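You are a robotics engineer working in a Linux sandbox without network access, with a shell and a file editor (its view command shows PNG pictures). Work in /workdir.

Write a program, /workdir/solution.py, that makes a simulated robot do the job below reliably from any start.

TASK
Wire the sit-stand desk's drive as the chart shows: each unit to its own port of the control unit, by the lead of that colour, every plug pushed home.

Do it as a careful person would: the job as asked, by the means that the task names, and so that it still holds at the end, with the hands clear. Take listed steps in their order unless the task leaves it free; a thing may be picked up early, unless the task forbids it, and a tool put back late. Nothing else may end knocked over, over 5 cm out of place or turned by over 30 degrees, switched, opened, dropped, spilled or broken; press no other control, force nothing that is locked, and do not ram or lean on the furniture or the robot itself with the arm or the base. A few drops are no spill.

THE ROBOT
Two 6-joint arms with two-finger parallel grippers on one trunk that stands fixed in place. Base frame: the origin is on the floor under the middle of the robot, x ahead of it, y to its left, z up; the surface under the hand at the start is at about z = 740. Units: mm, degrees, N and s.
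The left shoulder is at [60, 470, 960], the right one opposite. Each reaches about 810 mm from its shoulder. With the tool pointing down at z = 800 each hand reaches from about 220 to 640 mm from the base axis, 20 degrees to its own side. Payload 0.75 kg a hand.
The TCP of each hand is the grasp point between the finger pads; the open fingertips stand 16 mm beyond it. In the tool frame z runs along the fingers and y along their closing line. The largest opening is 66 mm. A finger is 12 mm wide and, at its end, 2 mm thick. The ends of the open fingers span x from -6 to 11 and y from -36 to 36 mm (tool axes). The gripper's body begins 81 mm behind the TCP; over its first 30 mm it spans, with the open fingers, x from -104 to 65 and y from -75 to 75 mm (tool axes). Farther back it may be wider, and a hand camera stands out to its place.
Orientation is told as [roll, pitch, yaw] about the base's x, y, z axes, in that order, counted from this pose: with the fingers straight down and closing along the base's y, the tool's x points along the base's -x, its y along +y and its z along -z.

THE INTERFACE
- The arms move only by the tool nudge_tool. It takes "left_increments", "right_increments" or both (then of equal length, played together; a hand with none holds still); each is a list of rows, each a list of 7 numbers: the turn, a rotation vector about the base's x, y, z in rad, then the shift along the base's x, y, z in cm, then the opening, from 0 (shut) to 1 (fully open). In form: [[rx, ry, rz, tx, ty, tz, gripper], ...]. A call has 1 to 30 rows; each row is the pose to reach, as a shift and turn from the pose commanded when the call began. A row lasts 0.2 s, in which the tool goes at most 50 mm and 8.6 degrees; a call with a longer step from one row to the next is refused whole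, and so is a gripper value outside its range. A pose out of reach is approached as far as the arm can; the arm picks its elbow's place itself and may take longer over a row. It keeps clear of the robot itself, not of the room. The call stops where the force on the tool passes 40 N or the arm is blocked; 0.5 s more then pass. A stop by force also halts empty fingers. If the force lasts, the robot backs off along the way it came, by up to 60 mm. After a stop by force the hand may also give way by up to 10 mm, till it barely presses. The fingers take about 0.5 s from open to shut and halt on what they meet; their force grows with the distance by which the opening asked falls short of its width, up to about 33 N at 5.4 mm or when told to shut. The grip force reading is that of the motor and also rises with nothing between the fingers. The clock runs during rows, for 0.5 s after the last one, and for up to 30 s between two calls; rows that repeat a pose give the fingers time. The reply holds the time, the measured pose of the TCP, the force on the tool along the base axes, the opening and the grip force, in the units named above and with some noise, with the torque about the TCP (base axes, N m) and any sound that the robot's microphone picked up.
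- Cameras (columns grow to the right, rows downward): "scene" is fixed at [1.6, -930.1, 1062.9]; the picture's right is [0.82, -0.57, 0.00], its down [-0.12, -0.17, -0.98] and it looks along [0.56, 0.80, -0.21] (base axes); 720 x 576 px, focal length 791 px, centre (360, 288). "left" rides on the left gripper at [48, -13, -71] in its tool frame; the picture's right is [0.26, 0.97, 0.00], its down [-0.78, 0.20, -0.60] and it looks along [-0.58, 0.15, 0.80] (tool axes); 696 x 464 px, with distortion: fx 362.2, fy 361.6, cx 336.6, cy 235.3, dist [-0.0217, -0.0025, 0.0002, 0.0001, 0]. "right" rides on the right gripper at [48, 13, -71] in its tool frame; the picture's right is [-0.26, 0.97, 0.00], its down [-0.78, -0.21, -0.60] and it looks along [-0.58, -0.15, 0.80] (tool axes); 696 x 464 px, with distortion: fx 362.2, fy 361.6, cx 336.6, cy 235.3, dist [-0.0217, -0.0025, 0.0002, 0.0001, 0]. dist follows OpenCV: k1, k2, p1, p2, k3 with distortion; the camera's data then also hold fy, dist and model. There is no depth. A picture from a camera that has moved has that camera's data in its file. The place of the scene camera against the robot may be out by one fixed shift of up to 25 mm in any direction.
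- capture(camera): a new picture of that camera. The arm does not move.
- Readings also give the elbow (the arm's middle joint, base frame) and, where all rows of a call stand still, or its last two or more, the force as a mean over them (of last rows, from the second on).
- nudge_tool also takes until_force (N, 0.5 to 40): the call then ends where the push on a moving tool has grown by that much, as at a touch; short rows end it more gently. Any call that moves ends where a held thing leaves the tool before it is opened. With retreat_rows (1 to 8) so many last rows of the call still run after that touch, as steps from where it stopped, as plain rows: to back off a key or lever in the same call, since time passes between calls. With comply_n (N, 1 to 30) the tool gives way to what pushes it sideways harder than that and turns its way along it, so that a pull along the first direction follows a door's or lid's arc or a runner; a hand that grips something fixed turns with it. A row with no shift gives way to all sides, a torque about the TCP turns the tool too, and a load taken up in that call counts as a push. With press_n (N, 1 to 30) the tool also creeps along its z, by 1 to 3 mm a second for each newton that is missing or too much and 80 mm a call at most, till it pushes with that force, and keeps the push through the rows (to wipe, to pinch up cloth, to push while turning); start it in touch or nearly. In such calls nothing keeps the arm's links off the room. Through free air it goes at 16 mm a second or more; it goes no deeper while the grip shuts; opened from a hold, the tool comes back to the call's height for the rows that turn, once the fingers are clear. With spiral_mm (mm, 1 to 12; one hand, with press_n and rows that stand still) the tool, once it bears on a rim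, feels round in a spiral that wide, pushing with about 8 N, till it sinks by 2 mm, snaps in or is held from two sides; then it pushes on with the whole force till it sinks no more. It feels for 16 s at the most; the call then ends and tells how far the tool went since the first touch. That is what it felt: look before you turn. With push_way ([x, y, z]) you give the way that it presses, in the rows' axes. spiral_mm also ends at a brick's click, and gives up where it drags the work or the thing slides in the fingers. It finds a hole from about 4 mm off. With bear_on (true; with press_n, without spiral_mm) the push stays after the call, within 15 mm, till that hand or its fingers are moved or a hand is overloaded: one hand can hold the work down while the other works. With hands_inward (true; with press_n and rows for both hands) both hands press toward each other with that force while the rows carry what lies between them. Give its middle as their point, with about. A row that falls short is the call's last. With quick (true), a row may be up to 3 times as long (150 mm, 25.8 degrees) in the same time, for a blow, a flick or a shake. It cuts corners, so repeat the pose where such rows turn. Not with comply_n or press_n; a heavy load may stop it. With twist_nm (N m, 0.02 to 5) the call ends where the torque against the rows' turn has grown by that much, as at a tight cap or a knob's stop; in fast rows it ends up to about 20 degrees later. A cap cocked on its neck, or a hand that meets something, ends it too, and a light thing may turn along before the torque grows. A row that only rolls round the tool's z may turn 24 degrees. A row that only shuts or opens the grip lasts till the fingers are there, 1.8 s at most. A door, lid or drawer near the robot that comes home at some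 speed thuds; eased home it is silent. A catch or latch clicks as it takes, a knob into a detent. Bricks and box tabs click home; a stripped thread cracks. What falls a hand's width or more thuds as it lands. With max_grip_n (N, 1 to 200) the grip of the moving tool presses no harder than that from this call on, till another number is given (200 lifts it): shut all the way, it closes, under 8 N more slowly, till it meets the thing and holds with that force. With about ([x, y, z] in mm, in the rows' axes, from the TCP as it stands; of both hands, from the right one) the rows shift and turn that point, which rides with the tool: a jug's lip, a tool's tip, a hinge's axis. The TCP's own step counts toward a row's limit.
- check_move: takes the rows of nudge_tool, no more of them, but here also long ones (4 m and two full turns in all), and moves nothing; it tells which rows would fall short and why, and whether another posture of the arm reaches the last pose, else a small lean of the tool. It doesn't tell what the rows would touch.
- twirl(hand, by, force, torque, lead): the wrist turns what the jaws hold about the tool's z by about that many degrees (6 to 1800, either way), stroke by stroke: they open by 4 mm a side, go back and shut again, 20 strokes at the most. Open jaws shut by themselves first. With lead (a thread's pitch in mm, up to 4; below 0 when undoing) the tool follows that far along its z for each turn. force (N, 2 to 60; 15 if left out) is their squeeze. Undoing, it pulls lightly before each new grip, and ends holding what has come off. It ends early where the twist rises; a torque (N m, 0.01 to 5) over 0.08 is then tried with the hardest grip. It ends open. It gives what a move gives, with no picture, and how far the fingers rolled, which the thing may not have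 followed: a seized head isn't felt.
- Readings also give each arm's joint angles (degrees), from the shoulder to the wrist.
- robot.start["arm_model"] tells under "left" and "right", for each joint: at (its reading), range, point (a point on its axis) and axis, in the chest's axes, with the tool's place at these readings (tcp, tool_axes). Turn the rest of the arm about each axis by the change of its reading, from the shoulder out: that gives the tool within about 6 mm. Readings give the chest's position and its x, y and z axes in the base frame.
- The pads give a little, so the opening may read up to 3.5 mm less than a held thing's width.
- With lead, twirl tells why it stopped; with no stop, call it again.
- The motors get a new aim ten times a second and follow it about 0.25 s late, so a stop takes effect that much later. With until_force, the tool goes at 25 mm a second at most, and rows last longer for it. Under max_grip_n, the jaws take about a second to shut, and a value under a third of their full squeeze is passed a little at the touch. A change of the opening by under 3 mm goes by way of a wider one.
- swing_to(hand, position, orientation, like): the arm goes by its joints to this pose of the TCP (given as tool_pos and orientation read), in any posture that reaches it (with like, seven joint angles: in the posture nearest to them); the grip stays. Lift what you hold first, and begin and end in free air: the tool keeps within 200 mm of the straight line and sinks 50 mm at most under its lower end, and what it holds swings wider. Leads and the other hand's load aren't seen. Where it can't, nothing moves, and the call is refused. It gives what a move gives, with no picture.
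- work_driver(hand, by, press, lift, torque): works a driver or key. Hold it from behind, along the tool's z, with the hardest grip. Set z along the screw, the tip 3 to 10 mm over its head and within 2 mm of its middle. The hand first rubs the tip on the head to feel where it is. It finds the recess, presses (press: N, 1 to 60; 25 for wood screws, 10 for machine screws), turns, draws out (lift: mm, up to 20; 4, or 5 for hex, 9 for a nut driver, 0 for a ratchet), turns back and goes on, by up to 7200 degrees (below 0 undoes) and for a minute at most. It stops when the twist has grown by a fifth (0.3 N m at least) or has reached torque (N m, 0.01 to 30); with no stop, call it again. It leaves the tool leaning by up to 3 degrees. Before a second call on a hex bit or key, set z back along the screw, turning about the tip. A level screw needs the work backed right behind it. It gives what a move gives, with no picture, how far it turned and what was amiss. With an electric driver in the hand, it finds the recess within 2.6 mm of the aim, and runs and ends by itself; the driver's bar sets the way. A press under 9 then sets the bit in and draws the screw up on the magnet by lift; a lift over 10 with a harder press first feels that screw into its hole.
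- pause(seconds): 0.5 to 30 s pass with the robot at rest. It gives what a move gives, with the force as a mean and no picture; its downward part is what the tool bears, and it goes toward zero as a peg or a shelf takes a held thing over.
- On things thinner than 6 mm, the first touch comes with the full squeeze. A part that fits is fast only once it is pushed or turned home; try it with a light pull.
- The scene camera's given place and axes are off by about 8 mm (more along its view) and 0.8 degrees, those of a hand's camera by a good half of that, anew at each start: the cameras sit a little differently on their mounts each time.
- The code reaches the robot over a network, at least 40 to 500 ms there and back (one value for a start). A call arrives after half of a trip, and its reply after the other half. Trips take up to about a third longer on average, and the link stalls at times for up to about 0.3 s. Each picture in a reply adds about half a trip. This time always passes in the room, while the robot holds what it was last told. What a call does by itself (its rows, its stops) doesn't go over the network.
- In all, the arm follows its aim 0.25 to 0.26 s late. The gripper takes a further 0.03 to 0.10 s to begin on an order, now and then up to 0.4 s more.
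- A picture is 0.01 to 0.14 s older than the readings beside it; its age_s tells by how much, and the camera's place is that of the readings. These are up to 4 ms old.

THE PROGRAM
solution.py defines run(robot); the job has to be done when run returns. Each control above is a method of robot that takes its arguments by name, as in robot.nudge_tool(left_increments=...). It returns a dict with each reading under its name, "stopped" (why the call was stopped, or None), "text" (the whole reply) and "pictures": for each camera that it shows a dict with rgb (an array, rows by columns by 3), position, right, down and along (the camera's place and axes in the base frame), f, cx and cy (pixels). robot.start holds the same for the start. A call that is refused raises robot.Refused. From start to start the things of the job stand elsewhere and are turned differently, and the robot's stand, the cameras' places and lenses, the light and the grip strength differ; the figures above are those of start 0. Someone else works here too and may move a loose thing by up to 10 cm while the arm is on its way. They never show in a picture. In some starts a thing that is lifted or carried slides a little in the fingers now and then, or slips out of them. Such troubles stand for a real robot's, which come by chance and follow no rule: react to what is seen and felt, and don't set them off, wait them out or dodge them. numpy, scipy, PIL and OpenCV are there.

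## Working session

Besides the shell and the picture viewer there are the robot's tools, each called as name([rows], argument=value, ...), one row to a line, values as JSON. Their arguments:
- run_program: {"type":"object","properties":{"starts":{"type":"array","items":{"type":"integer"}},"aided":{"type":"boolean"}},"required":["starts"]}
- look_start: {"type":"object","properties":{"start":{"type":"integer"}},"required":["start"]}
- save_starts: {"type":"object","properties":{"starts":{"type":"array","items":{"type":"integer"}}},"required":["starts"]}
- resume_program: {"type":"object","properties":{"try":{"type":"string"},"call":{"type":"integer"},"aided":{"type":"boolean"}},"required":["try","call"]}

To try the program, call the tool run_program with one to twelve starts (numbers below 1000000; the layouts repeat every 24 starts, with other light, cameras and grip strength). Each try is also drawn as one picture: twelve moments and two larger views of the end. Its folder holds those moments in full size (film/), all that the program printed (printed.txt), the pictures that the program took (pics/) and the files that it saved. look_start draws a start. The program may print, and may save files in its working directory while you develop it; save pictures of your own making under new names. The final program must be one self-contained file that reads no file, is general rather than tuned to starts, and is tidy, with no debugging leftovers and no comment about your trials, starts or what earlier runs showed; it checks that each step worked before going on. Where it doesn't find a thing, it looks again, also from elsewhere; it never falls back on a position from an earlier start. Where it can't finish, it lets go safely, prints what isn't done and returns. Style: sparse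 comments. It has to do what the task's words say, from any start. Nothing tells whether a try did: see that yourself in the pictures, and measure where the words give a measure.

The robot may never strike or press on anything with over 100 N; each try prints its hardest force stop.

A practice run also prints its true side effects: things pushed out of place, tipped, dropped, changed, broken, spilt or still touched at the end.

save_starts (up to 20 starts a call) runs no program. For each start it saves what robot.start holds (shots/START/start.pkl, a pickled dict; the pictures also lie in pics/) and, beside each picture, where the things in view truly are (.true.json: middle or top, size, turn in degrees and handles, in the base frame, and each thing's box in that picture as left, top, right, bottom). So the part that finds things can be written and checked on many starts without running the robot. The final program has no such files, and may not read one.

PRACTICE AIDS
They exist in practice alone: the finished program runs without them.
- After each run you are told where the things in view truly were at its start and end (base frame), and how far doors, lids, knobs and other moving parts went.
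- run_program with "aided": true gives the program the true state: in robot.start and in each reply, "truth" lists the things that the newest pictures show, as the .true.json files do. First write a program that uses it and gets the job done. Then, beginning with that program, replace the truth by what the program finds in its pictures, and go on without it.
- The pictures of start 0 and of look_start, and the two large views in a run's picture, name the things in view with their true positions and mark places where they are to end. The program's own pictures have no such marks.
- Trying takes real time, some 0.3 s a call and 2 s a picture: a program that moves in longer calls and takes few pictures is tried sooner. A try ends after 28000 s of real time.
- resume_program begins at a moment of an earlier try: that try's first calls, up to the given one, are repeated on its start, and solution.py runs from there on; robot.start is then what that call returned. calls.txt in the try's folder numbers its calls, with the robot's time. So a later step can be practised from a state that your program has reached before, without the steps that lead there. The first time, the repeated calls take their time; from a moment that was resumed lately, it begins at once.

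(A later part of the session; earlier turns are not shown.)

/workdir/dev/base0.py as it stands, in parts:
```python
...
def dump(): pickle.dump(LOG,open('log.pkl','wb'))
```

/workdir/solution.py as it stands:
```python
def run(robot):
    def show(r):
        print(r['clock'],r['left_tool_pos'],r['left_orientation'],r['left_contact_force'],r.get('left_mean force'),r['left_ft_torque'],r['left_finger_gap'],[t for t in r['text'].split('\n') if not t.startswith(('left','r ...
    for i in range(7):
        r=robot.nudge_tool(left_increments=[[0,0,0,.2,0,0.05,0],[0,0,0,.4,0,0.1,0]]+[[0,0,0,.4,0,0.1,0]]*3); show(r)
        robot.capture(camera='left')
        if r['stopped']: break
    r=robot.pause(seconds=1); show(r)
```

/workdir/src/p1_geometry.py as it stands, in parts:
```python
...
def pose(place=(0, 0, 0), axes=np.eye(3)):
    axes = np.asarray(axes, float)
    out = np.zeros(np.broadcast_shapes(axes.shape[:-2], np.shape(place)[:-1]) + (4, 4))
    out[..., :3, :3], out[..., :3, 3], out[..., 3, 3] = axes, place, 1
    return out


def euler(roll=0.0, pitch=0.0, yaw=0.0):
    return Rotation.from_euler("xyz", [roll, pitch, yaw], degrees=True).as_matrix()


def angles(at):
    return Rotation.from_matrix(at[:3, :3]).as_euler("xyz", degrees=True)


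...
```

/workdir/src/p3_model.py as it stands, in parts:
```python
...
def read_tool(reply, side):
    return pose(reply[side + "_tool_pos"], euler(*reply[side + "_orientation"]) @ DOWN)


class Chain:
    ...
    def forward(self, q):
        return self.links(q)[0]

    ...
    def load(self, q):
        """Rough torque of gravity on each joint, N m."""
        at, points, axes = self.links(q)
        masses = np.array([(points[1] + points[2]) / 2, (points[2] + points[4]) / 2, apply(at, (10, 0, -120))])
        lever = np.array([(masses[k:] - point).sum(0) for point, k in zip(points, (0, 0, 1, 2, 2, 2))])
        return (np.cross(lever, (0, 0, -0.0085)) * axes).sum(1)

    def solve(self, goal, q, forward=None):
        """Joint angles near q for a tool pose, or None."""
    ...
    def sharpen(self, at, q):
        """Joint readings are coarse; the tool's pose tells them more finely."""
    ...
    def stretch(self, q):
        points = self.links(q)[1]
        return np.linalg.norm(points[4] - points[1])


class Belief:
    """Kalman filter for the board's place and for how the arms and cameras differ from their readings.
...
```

```bash
cd /workdir && cat src/p5_job.py dev/debug_tail.py dev/lib.py dev/mont.py
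```

```text
def grip_on(colour, lean):
    """The tool in the frame of a plug that it holds, its fingers leaning forward."""
    axes = euler(pitch=-lean) @ DOWN
    lowest = min((axes @ (point - FINGERTIP))[2] for point in FINGER[1:4])
    return pose(np.array([-16, 0, 1.2 - PLUGS[colour][0][2] / 2 - lowest]) - axes @ FINGERTIP, axes)


class Job:
    def __init__(self, robot):
        self.robot, self.belief = robot, Belief(robot.start)
        self.arms = {side: Arm(robot, self.belief, side) for side in SIDES}
        self.loose = []
        for side, arm in self.arms.items():
            arm.study(Picture(robot.start["pictures"][side]))

    def from_base(self, place, pitch=0.0):
        return inv(self.belief.base()) @ pose(place, euler(pitch=pitch) @ DOWN)

    def park(self, arm):
        goal = self.from_base((340, 400 * arm.sign, 1000))
        arm.move(shifted(arm.tool, z=max(0, 150 - arm.tool[2, 3])), goal, pace=45)

    def note(self, picture, colours=PLUGS):
        plan = Plan(picture)
        for colour in colours:
            for at, fit, rating in plan.plugs(colour):
                if fit.share > 0.55 and rating > 1.4:
                    known = [p for p in self.loose if p[0] == colour and np.linalg.norm(middle(p[1]) - middle(at)) < 15]
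                    if not known:
                        self.loose.append([colour, at])

    def survey(self):
        base = self.belief.base()[:3, 3]
        back = max(-215, 270 - base[0])
        for arm, other in (self.arms.values(), list(self.arms.values())[::-1]):
            self.park(other)
            for y in np.arange(85, 500, 170) * arm.sign:
                arm.move(pose((back, y, 235), euler(pitch=np.degrees((back + 215) / 300)) @ DOWN), pace=45)
                self.note(arm.look())

    def ease(self, arm, goal):
        """How comfortably the arm takes that pose; below 0 it can't."""
        x, y = (self.belief.base() @ goal)[:2, 3] - arm.chain.points[0, :2]
        bearing = -np.degrees(np.arctan2(y, x))
        q = self.belief.joints(arm.side, goal, np.array([bearing, 30, 90, 0, 55, bearing]))
        if q is None or abs(q[3]) > 100:
            return -1
        return min((598 - arm.chain.stretch(q)) / 25, (q[4] - 4) / 16, (165 - abs(q[5])) / 20, 1)

    def choose(self, colour, plug, socket):
        options = []
        for arm in self.arms.values():
            for lean in (8, 12, 15, 20, 25, 30, 35, 40):
                grip = grip_on(colour, lean)
                ease = min(self.ease(arm, at @ grip) for at in (plug, shifted(socket, 8)))
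                if ease > 0:
                    options.append((ease - abs(lean - 15) / 25, arm.side, lean))
        if not options:
            raise Setback("out of reach")
        _, side, lean = max(options)
        return self.arms[side], lean

    def follow(self, picture, colour, plug, reach):
        fit = fit_plug(picture, colour, inv(picture.camera) @ plug, spread(reach, reach, 1, 3, 3, 2 * reach), (9, 6, 4, 3, 2))
        if fit.share < 0.5:
            raise Setback("plug not where it was")
        return picture.camera @ fit.at

    def pick(self, arm, colour, plug, lean):
        width, grip = PLUGS[colour][0][1], grip_on(colour, lean)

        def over(height):
            return shifted(lying(colour, *plug[:2, 3], angles(plug)[2]) @ grip, z=height)

        arm.move(shifted(arm.tool, z=max(0, 130 - arm.tool[2, 3])), over(110), over(70), opening=66)
        plug = self.follow(arm.look(), colour, plug, 3)
        arm.settle(over(18), 1.5, opening=width + 12)
        plug = self.follow(arm.look(), colour, plug, 1.5)
        arm.move(over(9), pace=5)
        arm.move(over(4), pace=5)
        arm.move(over(0), pace=5)
        held = inv(arm.tool) @ plug
        arm.grip(0)
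        print("gap", arm.gap, "held", log(grip @ held))
        if not width - 3 < arm.gap < width + 0.5:
            raise Setback("missed the plug")
        held = inv(grip) @ exp(log(grip @ held) * (1, 0, 1, 0, 1, 0))
        arm.move(shifted(arm.tool, z=35), pace=12)
        return self.check(arm, colour, held)

    def check(self, arm, colour, held):
        picture = arm.look((colour, held))
        tool = inv(self.belief.mount(arm.side))
        near = picture.silhouette(tool, finger_hulls(arm.gap)[2 * (arm.sign < 0):][:2], 1)
        fit = fit_plug(picture, colour, tool @ held, spread(2, 0.6, 2, 1.2, 4, 1.2), covered=near)
        print("check", round(fit.share, 2), log(inv(tool @ held) @ fit.at), np.sqrt(np.diag(np.linalg.inv(fit.info + np.linalg.inv(fit.cov)))))
        if fit.share < 0.4:
            raise Setback("lost sight of the plug")
        return inv(tool) @ fit.at

    def insert(self, arm, colour, held, socket):
        tip = PLUGS[colour][1][0]

        def at(x, z=0.0):
            return shifted(socket, x, z=z) @ inv(held)

        def miss():
            return log(inv(socket) @ arm.tool @ held)

        arm.move(shifted(arm.tool, z=20), at(-tip - 50, 15), at(-tip - 40), pace=25)
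        arm.settle(at(-tip - 30), 1.0, 2)
        held = self.check(arm, colour, held)
        for x in (-18, -12, -8):
            arm.move(at(-tip + x), pace=4)
            print(x, miss())
        held = self.check(arm, colour, held)
        for x in (-5, -2):
            arm.move(at(-tip + x), pace=4)
            print(x, miss())
        for x in (-tip + 3, -tip + 7, 0, 4, 8):
            arm.move(at(x), pace=2, free=False)
            print(x, miss(), arm.reply[arm.side + "_contact_force"], arm.reply["text"].split("chest axes")[1].split("\n")[1:])
            if x in (-tip + 7, 8):
                self.check(arm, colour, held)
            if miss()[0] < x - 9:
                break
        arm.move(arm.tool, free=False)
        arm.grip(PLUGS[colour][0][1] + 8)
        arm.move(shifted(arm.tool, -10, z=50), pace=12)
        arm.grip(66)
        picture = arm.look()
        fit = fit_plug(picture, colour, inv(picture.camera) @ socket, spread(3, 1, 1, 2, 2, 2))
        print("seat", fit.share, log(inv(socket) @ picture.camera @ fit.at))

    def connect(self, colour, y, outer):
        sign = np.sign(y)
        ends = sorted((p for p in self.loose if p[0] == colour), key=lambda p: -sign * p[1][1, 3])
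        end = ends[0 if outer else 1]
        socket = pose((0, y, SOCKET_Z))
        arm, lean = self.choose(colour, end[1], socket)
        print("====", colour, y, arm.side, lean)
        other = self.arms["right" if arm.side == "left" else "left"]
        if abs((self.belief.base() @ other.tool)[1, 3]) < 380 or other.tool[2, 3] < 200:
            self.park(other)
        self.insert(arm, colour, self.pick(arm, colour, end[1], lean), socket)


def run(robot):
    job = Job(robot)
    job.survey()
    for colour, at in job.loose:
        print(colour, at[:3, 3], angles(at))
    for colour, y, outer in (("black", 60, False), ("red", 100, False), ("yellow", 190, True), ("white", -20, False), ("blue", -280, True)):
        try:
            job.connect(colour, y, outer)
        except Setback as trouble:
            print("trouble", trouble)
            for arm in job.arms.values():
                arm.grip(40)


import pickle as _pickle
import traceback as _traceback
np.set_printoptions(suppress=True, precision=2, linewidth=200)
_LOG, _MOVES = [], []


class _Recorder:
    def __init__(self, robot):
        self.robot, self.Refused, self.start = robot, robot.Refused, robot.start
        _LOG.append(("start", {}, self.slim(robot.start)))

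    def slim(self, reply):
        out = dict(reply)
        out["pictures"] = {k: {a: b for a, b in v.items() if a != "rgb"} for k, v in reply.get("pictures", {}).items()}
        return out

    def __getattr__(self, name):
        def call(**kw):
            reply = getattr(self.robot, name)(**kw)
            _LOG.append((name, kw, self.slim(reply)))
            if name == "capture":
                print("   [pic %d]" % sum(l[0] == "capture" for l in _LOG), "call", len(_LOG) - 1, kw["camera"])
            else:
                extra = [t for t in reply["text"].split("chest axes")[1].split("\n")[1:] if not t.startswith("stops so")]
                if extra:
                    print("   !!", len(_LOG) - 1, reply["clock"], extra)
            return reply
        return call


_learn, _run = Arm.learn, run


def _logged_learn(self, path, way, run, ends):
    _MOVES.append(dict(side=self.side, path=path, way=way, run=run, ends=ends, q=self.q, lead=self.lead.copy(), call=len(_LOG) - 1))
    _learn(self, path, way, run, ends)


Arm.learn = _logged_learn


def run(robot):
    try:
        _run(_Recorder(robot))
    except Exception:
        print(_traceback.format_exc())
    finally:
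        _pickle.dump((_LOG, _MOVES), open("log.pkl", "wb"))
import glob,os,sys,json,pickle
for f in sorted(glob.glob('/workdir/src/p*.py')): exec(compile(open(f).read(),f,'exec'))
sys.path.insert(0,'/workdir/dev')
from mont import mont
np.set_printoptions(suppress=True,precision=2,linewidth=200)
def shot(f):
    d=json.load(open(f.replace('.png','.json'))); d['rgb']=cv2.imread(f)[...,::-1].copy(); return d
def canvas(pic,gamma=.7): return np.ascontiguousarray((255*(pic.rgb[...,::-1]/255.)**gamma).astype(np.uint8))
def overlay(im,fit,col=(0,255,0),s=1):
    for u in fit.visible()[1]: cv2.circle(im,tuple(np.round((u+.5)*s-.5).astype(int)),1,col,-1) if s>1 else cv2.rectangle(im,tuple(np.round(u).astype(int)),tuple(np.round(u).astype(int)+[1,0]),col)
    return im
def outline(im,mask,col=(255,0,255)):
    cv2.drawContours(im,cv2.findContours(mask,cv2.RETR_LIST,cv2.CHAIN_APPROX_NONE)[0],-1,col,1); return im
def toolpose(r,side): return pose(r[side+'_tool_pos'],euler(*r[side+'_orientation'])@DOWN)
def start_pic(i,side):
    st=pickle.load(open(f'/workdir/shots/{i}/start.pkl','rb'))
    pic=Picture(st['pictures'][side]); given=inv(toolpose(st,side))@pic.read
    Ad=adjoint(given); cov=Ad@spread(3,3,4,1,1,1)@Ad.T
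    f=Fit(pic,finger_shape(st[side+'_finger_gap']),inv(given),cov,'black')
    f.search_outline((12,8,6,4,3,2),cap=.15).refine((4,3,2,2))
    pic.covered=pic.silhouette(f.at,finger_hulls(st[side+'_finger_gap']),4)
    return st,pic,f
def torques(chain,r,side,mean=False):
    at=read_tool(r,side); q=chain.sharpen(at,np.array(r[side+'_joint angles'])[JOINTS]); S=chain.slope(q); R=at[:3,:3]
    F=np.array(r.get(side+'_mean force',r[side+'_contact_force']) if mean else r[side+'_contact_force']); T=np.array(r[side+'_ft_torque'])
    return q,-(S[:3].T@(R.T@F)*180/np.pi/1000+S[3:].T@(R.T@T))
def commands(LOG,side,chain):
    aim=read_tool(LOG[0][2],side); out={}
    for i,(n,k,r) in enumerate(LOG):
        if n=='nudge_tool' and side+'_increments' in k:
            row=np.array(k[side+'_increments'][-1]); aim=pose(aim[:3,3]+10*row[3:6],Rotation.from_rotvec(row[:3]).as_matrix()@aim[:3,:3])
            if r['stopped']: aim=read_tool(r,side)
        if n!='capture': out[i]=chain.solve(aim,np.array(r[side+'_joint angles'])[JOINTS])
    return out
import cv2,sys,numpy as np
def mont(ims,cols=2,out='/tmp/m0.png',scale=1,labels=None):
    ims=[cv2.imread(x) if isinstance(x,str) else x for x in ims]
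    if scale!=1: ims=[cv2.resize(i,None,fx=scale,fy=scale,interpolation=cv2.INTER_AREA if scale<1 else cv2.INTER_CUBIC) for i in ims]
    h=max(i.shape[0] for i in ims); w=max(i.shape[1] for i in ims)
    rows=(len(ims)+cols-1)//cols
    M=np.zeros((rows*h,cols*w,3),np.uint8)
    for k,i in enumerate(ims):
        M[k//cols*h:k//cols*h+i.shape[0],k%cols*w:k%cols*w+i.shape[1]]=i
        if labels: cv2.putText(M,str(labels[k]),(k%cols*w+4,k//cols*h+16),0,0.5,(0,255,0),1)
    cv2.imwrite(out,M)
if __name__=='__main__':
    import os
    mont(sys.argv[3:],int(sys.argv[1]),scale=float(sys.argv[2]),labels=[os.path.basename(x) for x in sys.argv[3:]])
```

View /workdir/start0/pics/000_scene.png

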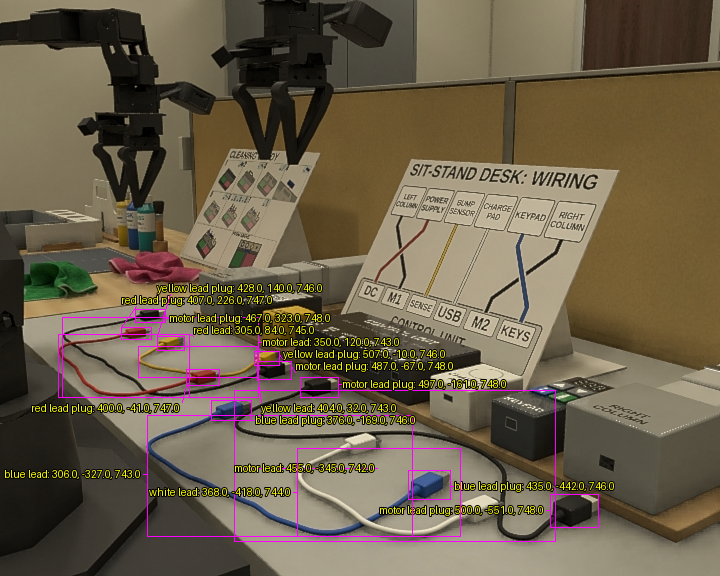

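```bash
cd /workdir && ls runs/006_start2 runs/006_start2/film && cat runs/006_start2/printed.txt | cut -c1-220 | head -150; head -30 runs/006_start2/calls.txt | cut -c1-200
```

```text
runs/006_start2:
calls.txt
film
film.png
log.pkl
pics
printed.txt
solution.py

runs/006_start2/film:
00_0s.png
01_19s.png
02_44s.png
03_60s.png
04_79s.png
05_95s.png
06_115s.png
07_137s.png
08_164s.png
09_195s.png
10_229s.png
11_267s.png
   [pic 1] call 3 left
   [pic 2] call 5 left
   [pic 3] call 7 left
   [pic 4] call 10 right
   [pic 5] call 12 right
   [pic 6] call 14 right
black [-130.67  419.17    7.17] [-1.29  0.15  8.31]
black [-71.55  30.75   6.33] [-0.49  0.36  8.01]
red [-61.73 103.61   4.81] [ 2.26  0.44 -1.29]
yellow [-69.26 163.34   4.84] [ 1.84  0.52 11.18]
red [-66.11 385.27   4.89] [0.14 0.84 3.98]
yellow [-98.8  319.08   5.38] [ 2.31 -1.01  4.5 ]
black [-152.06 -411.14    7.51] [  0.32  -0.54 -16.24]
black [-40.43 -35.     6.33] [  0.46  -0.02 -14.98]
blue [-131.54 -359.3     4.45] [-0.07  2.   -7.58]
blue [-100.31  -78.55    5.24] [ 1.67 -0.66 -6.17]
white [-134.53 -182.11    4.79] [-1.6   0.28 27.25]
white [ -54.84 -332.28    4.79] [-1.32  0.66 27.5 ]
==== black 60 left 25
   [pic 7] call 16 left
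   [pic 8] call 21 left
gap 18.9 held [-0.44 -0.92 -0.27  2.82 -0.92 -0.09]
   [pic 9] call 27 left
check 0.69 [-1.06  0.53  0.82 -0.16 -0.02  0.01] [0.35 0.15 0.22 0.7  0.48 0.37]
   [pic 10] call 31 left
check 0.59 [-0.51  0.17  0.36  0.08  0.77 -0.86] [0.44 0.16 0.26 0.73 0.52 0.44]
-18 [-30.02  -0.34  -1.9    0.13   0.14  -0.13]
-12 [-23.29  -1.01  -1.05  -0.29  -0.08  -0.2 ]
-8 [-19.84   1.33   0.43   0.17   0.03   0.12]
   [pic 11] call 35 left
check 0.51 [-0.33 -0.12  0.11 -0.09  1.   -0.35] [0.46 0.18 0.25 0.74 0.66 0.49]
-5 [-15.31  -1.76   4.1   -0.36  -0.1   -0.21]
-2 [-13.94   0.73  -5.37   0.28   0.04  -0.13]
-8 [-9.61  0.03 -0.4   0.28  0.22  0.12] [-2.2, 0.9, -1.2] []
-4 [-8.23 -0.68 -0.66  0.37  0.42  0.18] [-0.4, -1.3, -0.1] []
   [pic 12] call 40 left
check 0.57 [-1.64 -0.1   0.6  -0.36  3.01  0.83] [0.44 0.19 0.22 0.66 0.46 0.53]
0 [-5.36 -0.79 -0.28  0.27  0.77  0.46] [-5.3, 3.6, 0.2] []
4 [-3.95 -1.01 -1.41  0.47  0.89  0.56] [-11.6, 10.3, 1.7] []
8 [-2.7  -1.4  -3.22  0.72  1.28  0.82] [-6.3, 2.4, 4.6] []
   [pic 13] call 44 left
check 0.45 [ 0.59  0.62  6.42 -0.19 -7.09  2.1 ] [0.43 0.13 0.36 0.69 1.26 0.54]
   [pic 14] call 49 left
seat 0.6223892135282334 [-4.33 -2.57 -1.52 -1.18 -0.27 -0.12]
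==== red 100 left 15
   [pic 15] call 51 left
   [pic 16] call 53 left
gap 16.0 held [ 1.14 -1.5   0.35  5.09 -0.58  0.06]
   [pic 17] call 59 left
check 0.78 [-0.76 -0.03  1.08 -0.05  0.39 -1.6 ] [0.35 0.21 0.29 0.81 0.83 0.46]
   [pic 18] call 63 left
check 0.76 [-0.06 -0.04  0.2   0.05 -0.28 -0.1 ] [0.34 0.19 0.29 0.81 0.79 0.42]
-18 [-27.74  -0.68  -1.74   0.07   0.01  -0.08]
-12 [-20.7   -0.61   1.69  -0.3    0.08   0.16]
-8 [-17.19   0.17   0.3   -0.08  -0.     0.23]
   [pic 19] call 67 left
check 0.78 [ 0.01  0.13  0.07  0.08 -0.19  0.32] [0.36 0.2  0.3  0.83 0.78 0.43]
-5 [-13.4    0.34   1.02   0.01  -0.21   0.08]
-2 [-11.71   0.04  -3.03   0.19   0.2    0.04]
-6 [-6.85  0.27 -1.66  0.01  0.18  0.22] [6.0, -6.3, -1.9] []
-2 [-6.21  0.45 -1.11  0.23  0.61 -0.3 ] [-17.3, 15.3, -3.1] []
   [pic 20] call 72 left
check 0.82 [-0.02  0.19  0.54 -0.03 -1.98  0.72] [0.34 0.19 0.3  0.83 0.78 0.42]
0 [-4.69 -0.4  -1.58  0.32  0.79  0.25] [0.4, -1.9, 0.6] []
4 [-3.26 -0.52 -1.79  0.42  1.1   0.2 ] [-0.6, -1.2, 2.5] []
8 [-2.25 -0.85 -2.69  0.59  1.39  0.36] [-21.6, 17.0, 3.0] []
   [pic 21] call 76 left
check 0.84 [-0.61  0.56  1.77 -0.43 -5.11  2.29] [0.29 0.14 0.29 0.82 0.84 0.36]
   [pic 22] call 81 left
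seat 0.7167070217917675 [-3.38  0.02 -1.02  1.7  -0.89  2.93]
==== yellow 190 left 15
   [pic 23] call 83 left
   [pic 24] call 86 left
gap 16.4 held [-0.12  1.49 -1.64  3.08 -1.46  0.55]
   [pic 25] call 92 left
check 0.8 [-0.2   0.04  1.28 -0.08  0.63 -1.4 ] [0.31 0.14 0.28 0.77 0.6  0.33]
   [pic 26] call 96 left
check 0.77 [ 0.03  0.21 -0.13  0.07  0.27  0.5 ] [0.32 0.16 0.29 0.8  0.59 0.37]
-18 [-31.13  -0.94  -1.42   0.07   0.15  -0.02]
-12 [-23.93   0.22  -1.05   0.02   0.15  -0.21]
-8 [-19.36   0.92  -0.98   0.12   0.24   0.13]
   [pic 27] call 100 left
check 0.76 [ 0.18  0.27 -0.04  0.16 -0.59  0.55] [0.34 0.16 0.31 0.82 0.61 0.36]
-5 [-17.05  -0.53   0.78  -0.15  -0.08   0.05]
-2 [-12.78   0.47   0.84  -0.15   0.01   0.06]
-8.5 [-10.1    0.18  -0.79   0.25   0.14   0.07] [-6.3, 5.7, -1.7] []
-4.5 [-7.17  0.16 -0.89  0.26  0.43 -0.01] [-4.0, 1.9, -0.4] []
   [pic 28] call 105 left
check 0.63 [-0.69  0.32  1.6   1.13 -1.84  0.98] [0.31 0.15 0.31 0.81 0.78 0.37]
0 [-4.17 -0.12 -1.05  0.41  0.5  -0.07] [-12.6, 7.6, 0.8] []
4 [-3.27 -0.16 -1.3   0.4   1.    0.26] [-17.9, 9.4, 2.5] []
8 [-1.92 -0.73 -3.49  0.58  1.6   0.21] [-22.5, 13.0, 3.8] []
   [pic 29] call 109 left
check 0.82 [-0.67  0.4   2.43  0.12 -6.93  1.56] [0.27 0.12 0.32 0.82 0.84 0.34]
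   [pic 30] call 114 left
seat 0.688183807439825 [-3.61  0.33 -1.69  3.12  0.54  1.22]
==== white -20 right 20
   [pic 31] call 117 right
   [pic 32] call 122 right
gap 16.1 held [ 0.19 -0.22  1.05  0.56 -0.63 -0.18]
   [pic 33] call 128 right
check 0.44 [ 0.41  0.37 -1.61  0.15  8.82  0.32] [1.31 0.31 0.64 0.95 0.93 0.61]
   [pic 34] call 132 right
check 0.47 [ 1.45 -0.39  0.03 -0.03  6.13 -1.19] [1.17 0.29 0.43 0.95 0.84 0.69]
-18 [-29.68   2.07   1.08   0.19  -0.16   0.17]
-12 [-23.62  -0.25  -2.89  -0.28   0.19  -0.16]
-8 [-17.52   0.06   0.11   0.13  -0.24   0.13]
   [pic 35] call 136 right
check 0.52 [ 1.3  -0.3  -0.79  0.07  5.14 -0.93] [1.21 0.28 0.32 0.98 0.78 0.77]
-5 [-14.98  -1.54  -3.2   -0.17  -0.12  -0.14]
-2 [-13.97   0.88   0.09   0.15  -0.12  -0.08]
-8 [-8.5  -1.64 -0.67 -0.29  0.41  0.05] [-1.0, -1.7, -0.8] []
-4 [-4.62 -0.89  0.   -0.18  0.4   0.03] [-4.8, -5.7, -0.4] []
   [pic 36] call 141 right
check 0.4 [ 0.26  0.15 -1.17 -0.29  2.77 -0.23] [1.27 0.37 0.28 0.96 0.91 0.89]
trouble lost sight of the plug
==== blue -280 right 12
   [pic 37] call 145 right
   [pic 38] call 147 right
gap 16.3 held [ 0.11 -0.66  0.46 -2.17 -0.7  -0.27]
   !! 152 264.0 ['stopped in row 7 (right hand): the held thing left the tool; the commanded pose is now the measured one']
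trouble stopped in row 7 (right hand): the held thing left the tool; the commanded pose is now the measured one
1 5.8 s nudge_tool
2 8.2 s nudge_tool
3 8.3 s capture
4 12.5 s nudge_tool
5 12.7 s capture
6 16.2 s nudge_tool
7 16.4 s capture
8 19.3 s nudge_tool
9 22.4 s nudge_tool
10 22.6 s capture
11 26.6 s nudge_tool
12 26.8 s capture
13 31.0 s nudge_tool
14 31.1 s capture
15 38.4 s nudge_tool
16 38.6 s capture
17 40.8 s nudge_tool
18 42.3 s nudge_tool
19 43.7 s nudge_tool
20 45.2 s nudge_tool
21 45.3 s capture
22 47.8 s nudge_tool
23 49.5 s nudge_tool
24 50.9 s nudge_tool
25 52.4 s nudge_tool
26 54.5 s nudge_tool
27 54.6 s capture
28 57.3 s nudge_tool
29 59.0 s nudge_tool
30 60.4 s nudge_tool
```

```bash
cd /workdir && mkdir -p exp && cat > exp/e1.py <<'EOF'

import pickle
def run(robot):
    b = Belief(robot.start); side = "left"; ch = b.chains[side]; data = []
    def q_of(r): return ch.sharpen(read_tool(r, side), np.array(r[side + "_joint angles"])[JOINTS])
    st = {}
    def swing(at):
        r = robot.swing_to(hand=side, position=list(at[:3, 3]), orientation=list(angles(at @ pose(axes=DOWN))))
        st["aim"] = at; u = ch.solve(at, q_of(r)); data.append(("swing", [u], r)); print(r["text"]); return u
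    def play(tag, us):
        a = st["aim"]; ps = [ch.forward(u) for u in us]
        rows = [[*Rotation.from_matrix(p[:3, :3] @ a[:3, :3].T).as_rotvec(), *(p[:3, 3] - a[:3, 3]) / 10, 1.0] for p in ps]
        r = robot.nudge_tool(left_increments=np.array(rows).tolist()); st["aim"] = ps[-1]
        if r["stopped"]: print(tag, r["stopped"]); st["aim"] = read_tool(r, side)
        data.append((tag, us, r)); return q_of(r)
    W = np.array([0.2, 0.95, 0.5, 0.17, 0.3, 0.2])
    try:
        for place, lean in (((480, 0, 830), 22), ((400, 250, 830), 12)):
            u0 = swing(pose(place, euler(pitch=-lean) @ DOWN)); print(u0, ch.stretch(u0))
            for k in range(3): play("still", [u0])
            data.append(("pause", [u0], robot.pause(seconds=5)))
            for s in list(np.arange(0.25, 3.1, 0.25)) + list(np.arange(2.75, -3.1, -0.25)) + list(np.arange(-2.75, 3.1, 0.25)):
                play("stair", [u0 + s * W])
            data.append(("pause", [u0 + 3 * W], robot.pause(seconds=3)))
            data.append(("pause", [u0 + 3 * W], robot.pause(seconds=10)))
            for s in (2, 2, 2): play("relax", [u0 + s * W])
            rng = np.random.default_rng(1)
            for amp, n in ((1.5, 10), (2.0, 10), (3.0, 10), (2.0, 20)):
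                for k in range(6):
                    g = u0 + rng.normal(size=6) * 0.5
                    play("dither%.1f_%d" % (amp, n), [g + (-1) ** i * W * (amp + (1 - amp) * i / n) for i in range(n)] + [g])
            for k in range(8):
                g = u0 + rng.normal(size=6) * 0.5
                play("slow", [g + (-1) ** (i // 2) * W * (2 + (0.8 - 2) * i / 20) for i in range(20)] + [g])
    finally:
        pickle.dump((robot.start["arm_model"], robot.start["chest position"], data), open("exp.pkl", "wb"))
EOF
cat src/p[1-4]*.py exp/e1.py > solution.py && python3 -m py_compile solution.py && python3 - <<'EOF'
exec(open('/workdir/dev/lib.py').read())
st=pickle.load(open('/workdir/shots/2/start.pkl','rb')); b=Belief(st); ch=b.chains['left']
for place, lean in (((480, 0, 830), 22), ((400, 250, 830), 12)):
    q=ch.solve(pose(place, euler(pitch=-lean) @ DOWN),np.array([50,30,90,0,55,50.])); print(q,ch.stretch(q))
print(st['text']); print(json.load(open(glob.glob('/workdir/shots/2/pics/*scene*.true.json')[0])) if 0 else '')
EOF
```

```text
[ 53.68  58.76  40.73 -18.94  68.2   58.81] 585.916226561539
[ 36.36  17.92 114.35 -11.36  38.61  44.64] 376.745326318772
clock: 0.0
left_tool_pos: [270.5, 102.5, 1088.3]
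left_orientation: [0.8, 0.4, -0.2]
left_contact_force: [-0.6, 0.0, 0.0]
left_ft_torque: [-0.04, 0.0, 0.0]
left_finger_gap: 65.9
left_grip_force: 0.0
left_joint angles: [60.2, 14.2, 0.0, 65.9, 0.0, 100.8, 60.0]
left_elbow: [124.5, 355.6, 1237.2]
right_tool_pos: [267.0, -109.2, 1078.7]
right_orientation: [-0.8, 0.4, 0.3]
right_contact_force: [0.2, -0.5, -1.1]
right_ft_torque: [0.02, 0.0, -0.03]
right_finger_gap: 65.9
right_grip_force: 0.1
right_joint angles: [60.1, 12.2, 0.0, 70.6, 0.0, 98.1, 59.8]
right_elbow: [122.5, -365.3, 1237.6]
chest position: [-0.2, -0.0, 960.0]
chest axes: [[1.0, 0.0, 0.0], [0.0, 1.0, 0.0], [0.0, 0.0, 1.0]]
```

run_program(starts=[0])

```text
start 0: the program crashed; ended at 104 s after 77 calls; force stops 0; side effects: none; picture: runs/008_start0/film.png
truly, at the start (base frame, mm): motor lead middle [350.0, 120.0, 743.0]; motor lead plug middle [467.0, 323.0, 748.0], turned -86.0 degrees; motor lead plug middle [487.0, -67.0, 748.0], turned -84.0 degrees; red lead middle [305.0, 84.0, 745.0]; red lead plug middle [407.0, 226.0, 747.0], turned -88.0 degrees; red lead plug middle [400.0, -41.0, 747.0], turned -80.0 degrees; yellow lead middle [404.0, 32.0, 743.0]; yellow lead plug middle [428.0, 140.0, 746.0], turned -62.0 degrees; yellow lead plug middle [507.0, -10.0, 746.0], turned -62.0 degrees; motor lead middle [455.0, -345.0, 742.0]; motor lead plug middle [500.0, -551.0, 748.0], turned -89.0 degrees; motor lead plug middle [497.0, -161.0, 748.0], turned -90.0 degrees; blue lead middle [306.0, -327.0, 743.0]; blue lead plug middle [435.0, -442.0, 746.0], turned -78.0 degrees; blue lead plug middle [376.0, -169.0, 746.0], turned -78.0 degrees; white lead middle [368.0, -418.0, 744.0]
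truly, at the end (base frame, mm): motor lead middle [350.0, 120.0, 743.0]; motor lead plug middle [467.0, 323.0, 748.0], turned -86.0 degrees; motor lead plug middle [487.0, -67.0, 748.0], turned -84.0 degrees; red lead middle [305.0, 84.0, 745.0]; red lead plug middle [407.0, 226.0, 747.0], turned -88.0 degrees; red lead plug middle [400.0, -41.0, 747.0], turned -80.0 degrees; yellow lead middle [404.0, 32.0, 743.0]; yellow lead plug middle [428.0, 140.0, 746.0], turned -62.0 degrees; yellow lead plug middle [507.0, -10.0, 746.0], turned -62.0 degrees; motor lead middle [455.0, -345.0, 742.0]; motor lead plug middle [500.0, -551.0, 748.0], turned -89.0 degrees; motor lead plug middle [497.0, -161.0, 748.0], turned -90.0 degrees; blue lead middle [306.0, -327.0, 743.0]; blue lead plug middle [435.0, -442.0, 746.0], turned -78.0 degrees; blue lead plug middle [376.0, -169.0, 746.0], turned -78.0 degrees; white lead middle [368.0, -418.0, 744.0]
clock: 1.5
left_tool_pos: [475.4, 4.3, 819.6]
left_orientation: [1.5, -20.7, -0.5]
left_contact_force: [-12.6, 17.3, 2.2]
left_ft_torque: [0.09, 0.2, 0.09]
left_finger_gap: 65.8
left_grip_force: 0.1
left_joint angles: [53.7, 59.3, 0.0, 41.4, -18.6, 68.9, 58.6]
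left_elbow: [233.1, 239.8, 1062.3]
right_tool_pos: [397.2, -266.6, 1040.9]
right_orientation: [-0.4, 0.7, 0.2]
right_contact_force: [-0.4, -1.1, -0.6]
right_ft_torque: [0.05, -0.05, 0.01]
right_finger_gap: 66.1
right_grip_force: 0.0
right_joint angles: [31.1, 7.2, 0.0, 84.6, 0.0, 89.0, 30.9]
right_elbow: [143.5, -418.2, 1249.3]
chest position: [0.0, 0.2, 960.2]
chest axes: [[1.0, 0.0, 0.0], [0.0, 1.0, 0.0], [0.0, 0.0, 1.0]]
[ 53.71227072  58.78335595  40.70556478 -18.93885399  68.20560356
  58.85121939] 585.8770076079637
Traceback (most recent call last):
  File "solution.py", line 906, in run
    play("dither%.1f_%d" % (amp, n), [g + (-1) ** i * W * (amp + (1 - amp) * i / n) for i in range(n)] + [g])
    ~~~~^^^^^^^^^^^^^^^^^^^^^^^^^^^^^^^^^^^^^^^^^^^^^^^^^^^^^^^^^^^^^^^^^^^^^^^^^^^^^^^^^^^^^^^^^^^^^^^^^^^^^
  File "solution.py", line 888, in play
    r = robot.nudge_tool(left_increments=np.array(rows).tolist()); st["aim"] = ps[-1]
Refused: row 2 steps farther than a row can; nothing moved
```

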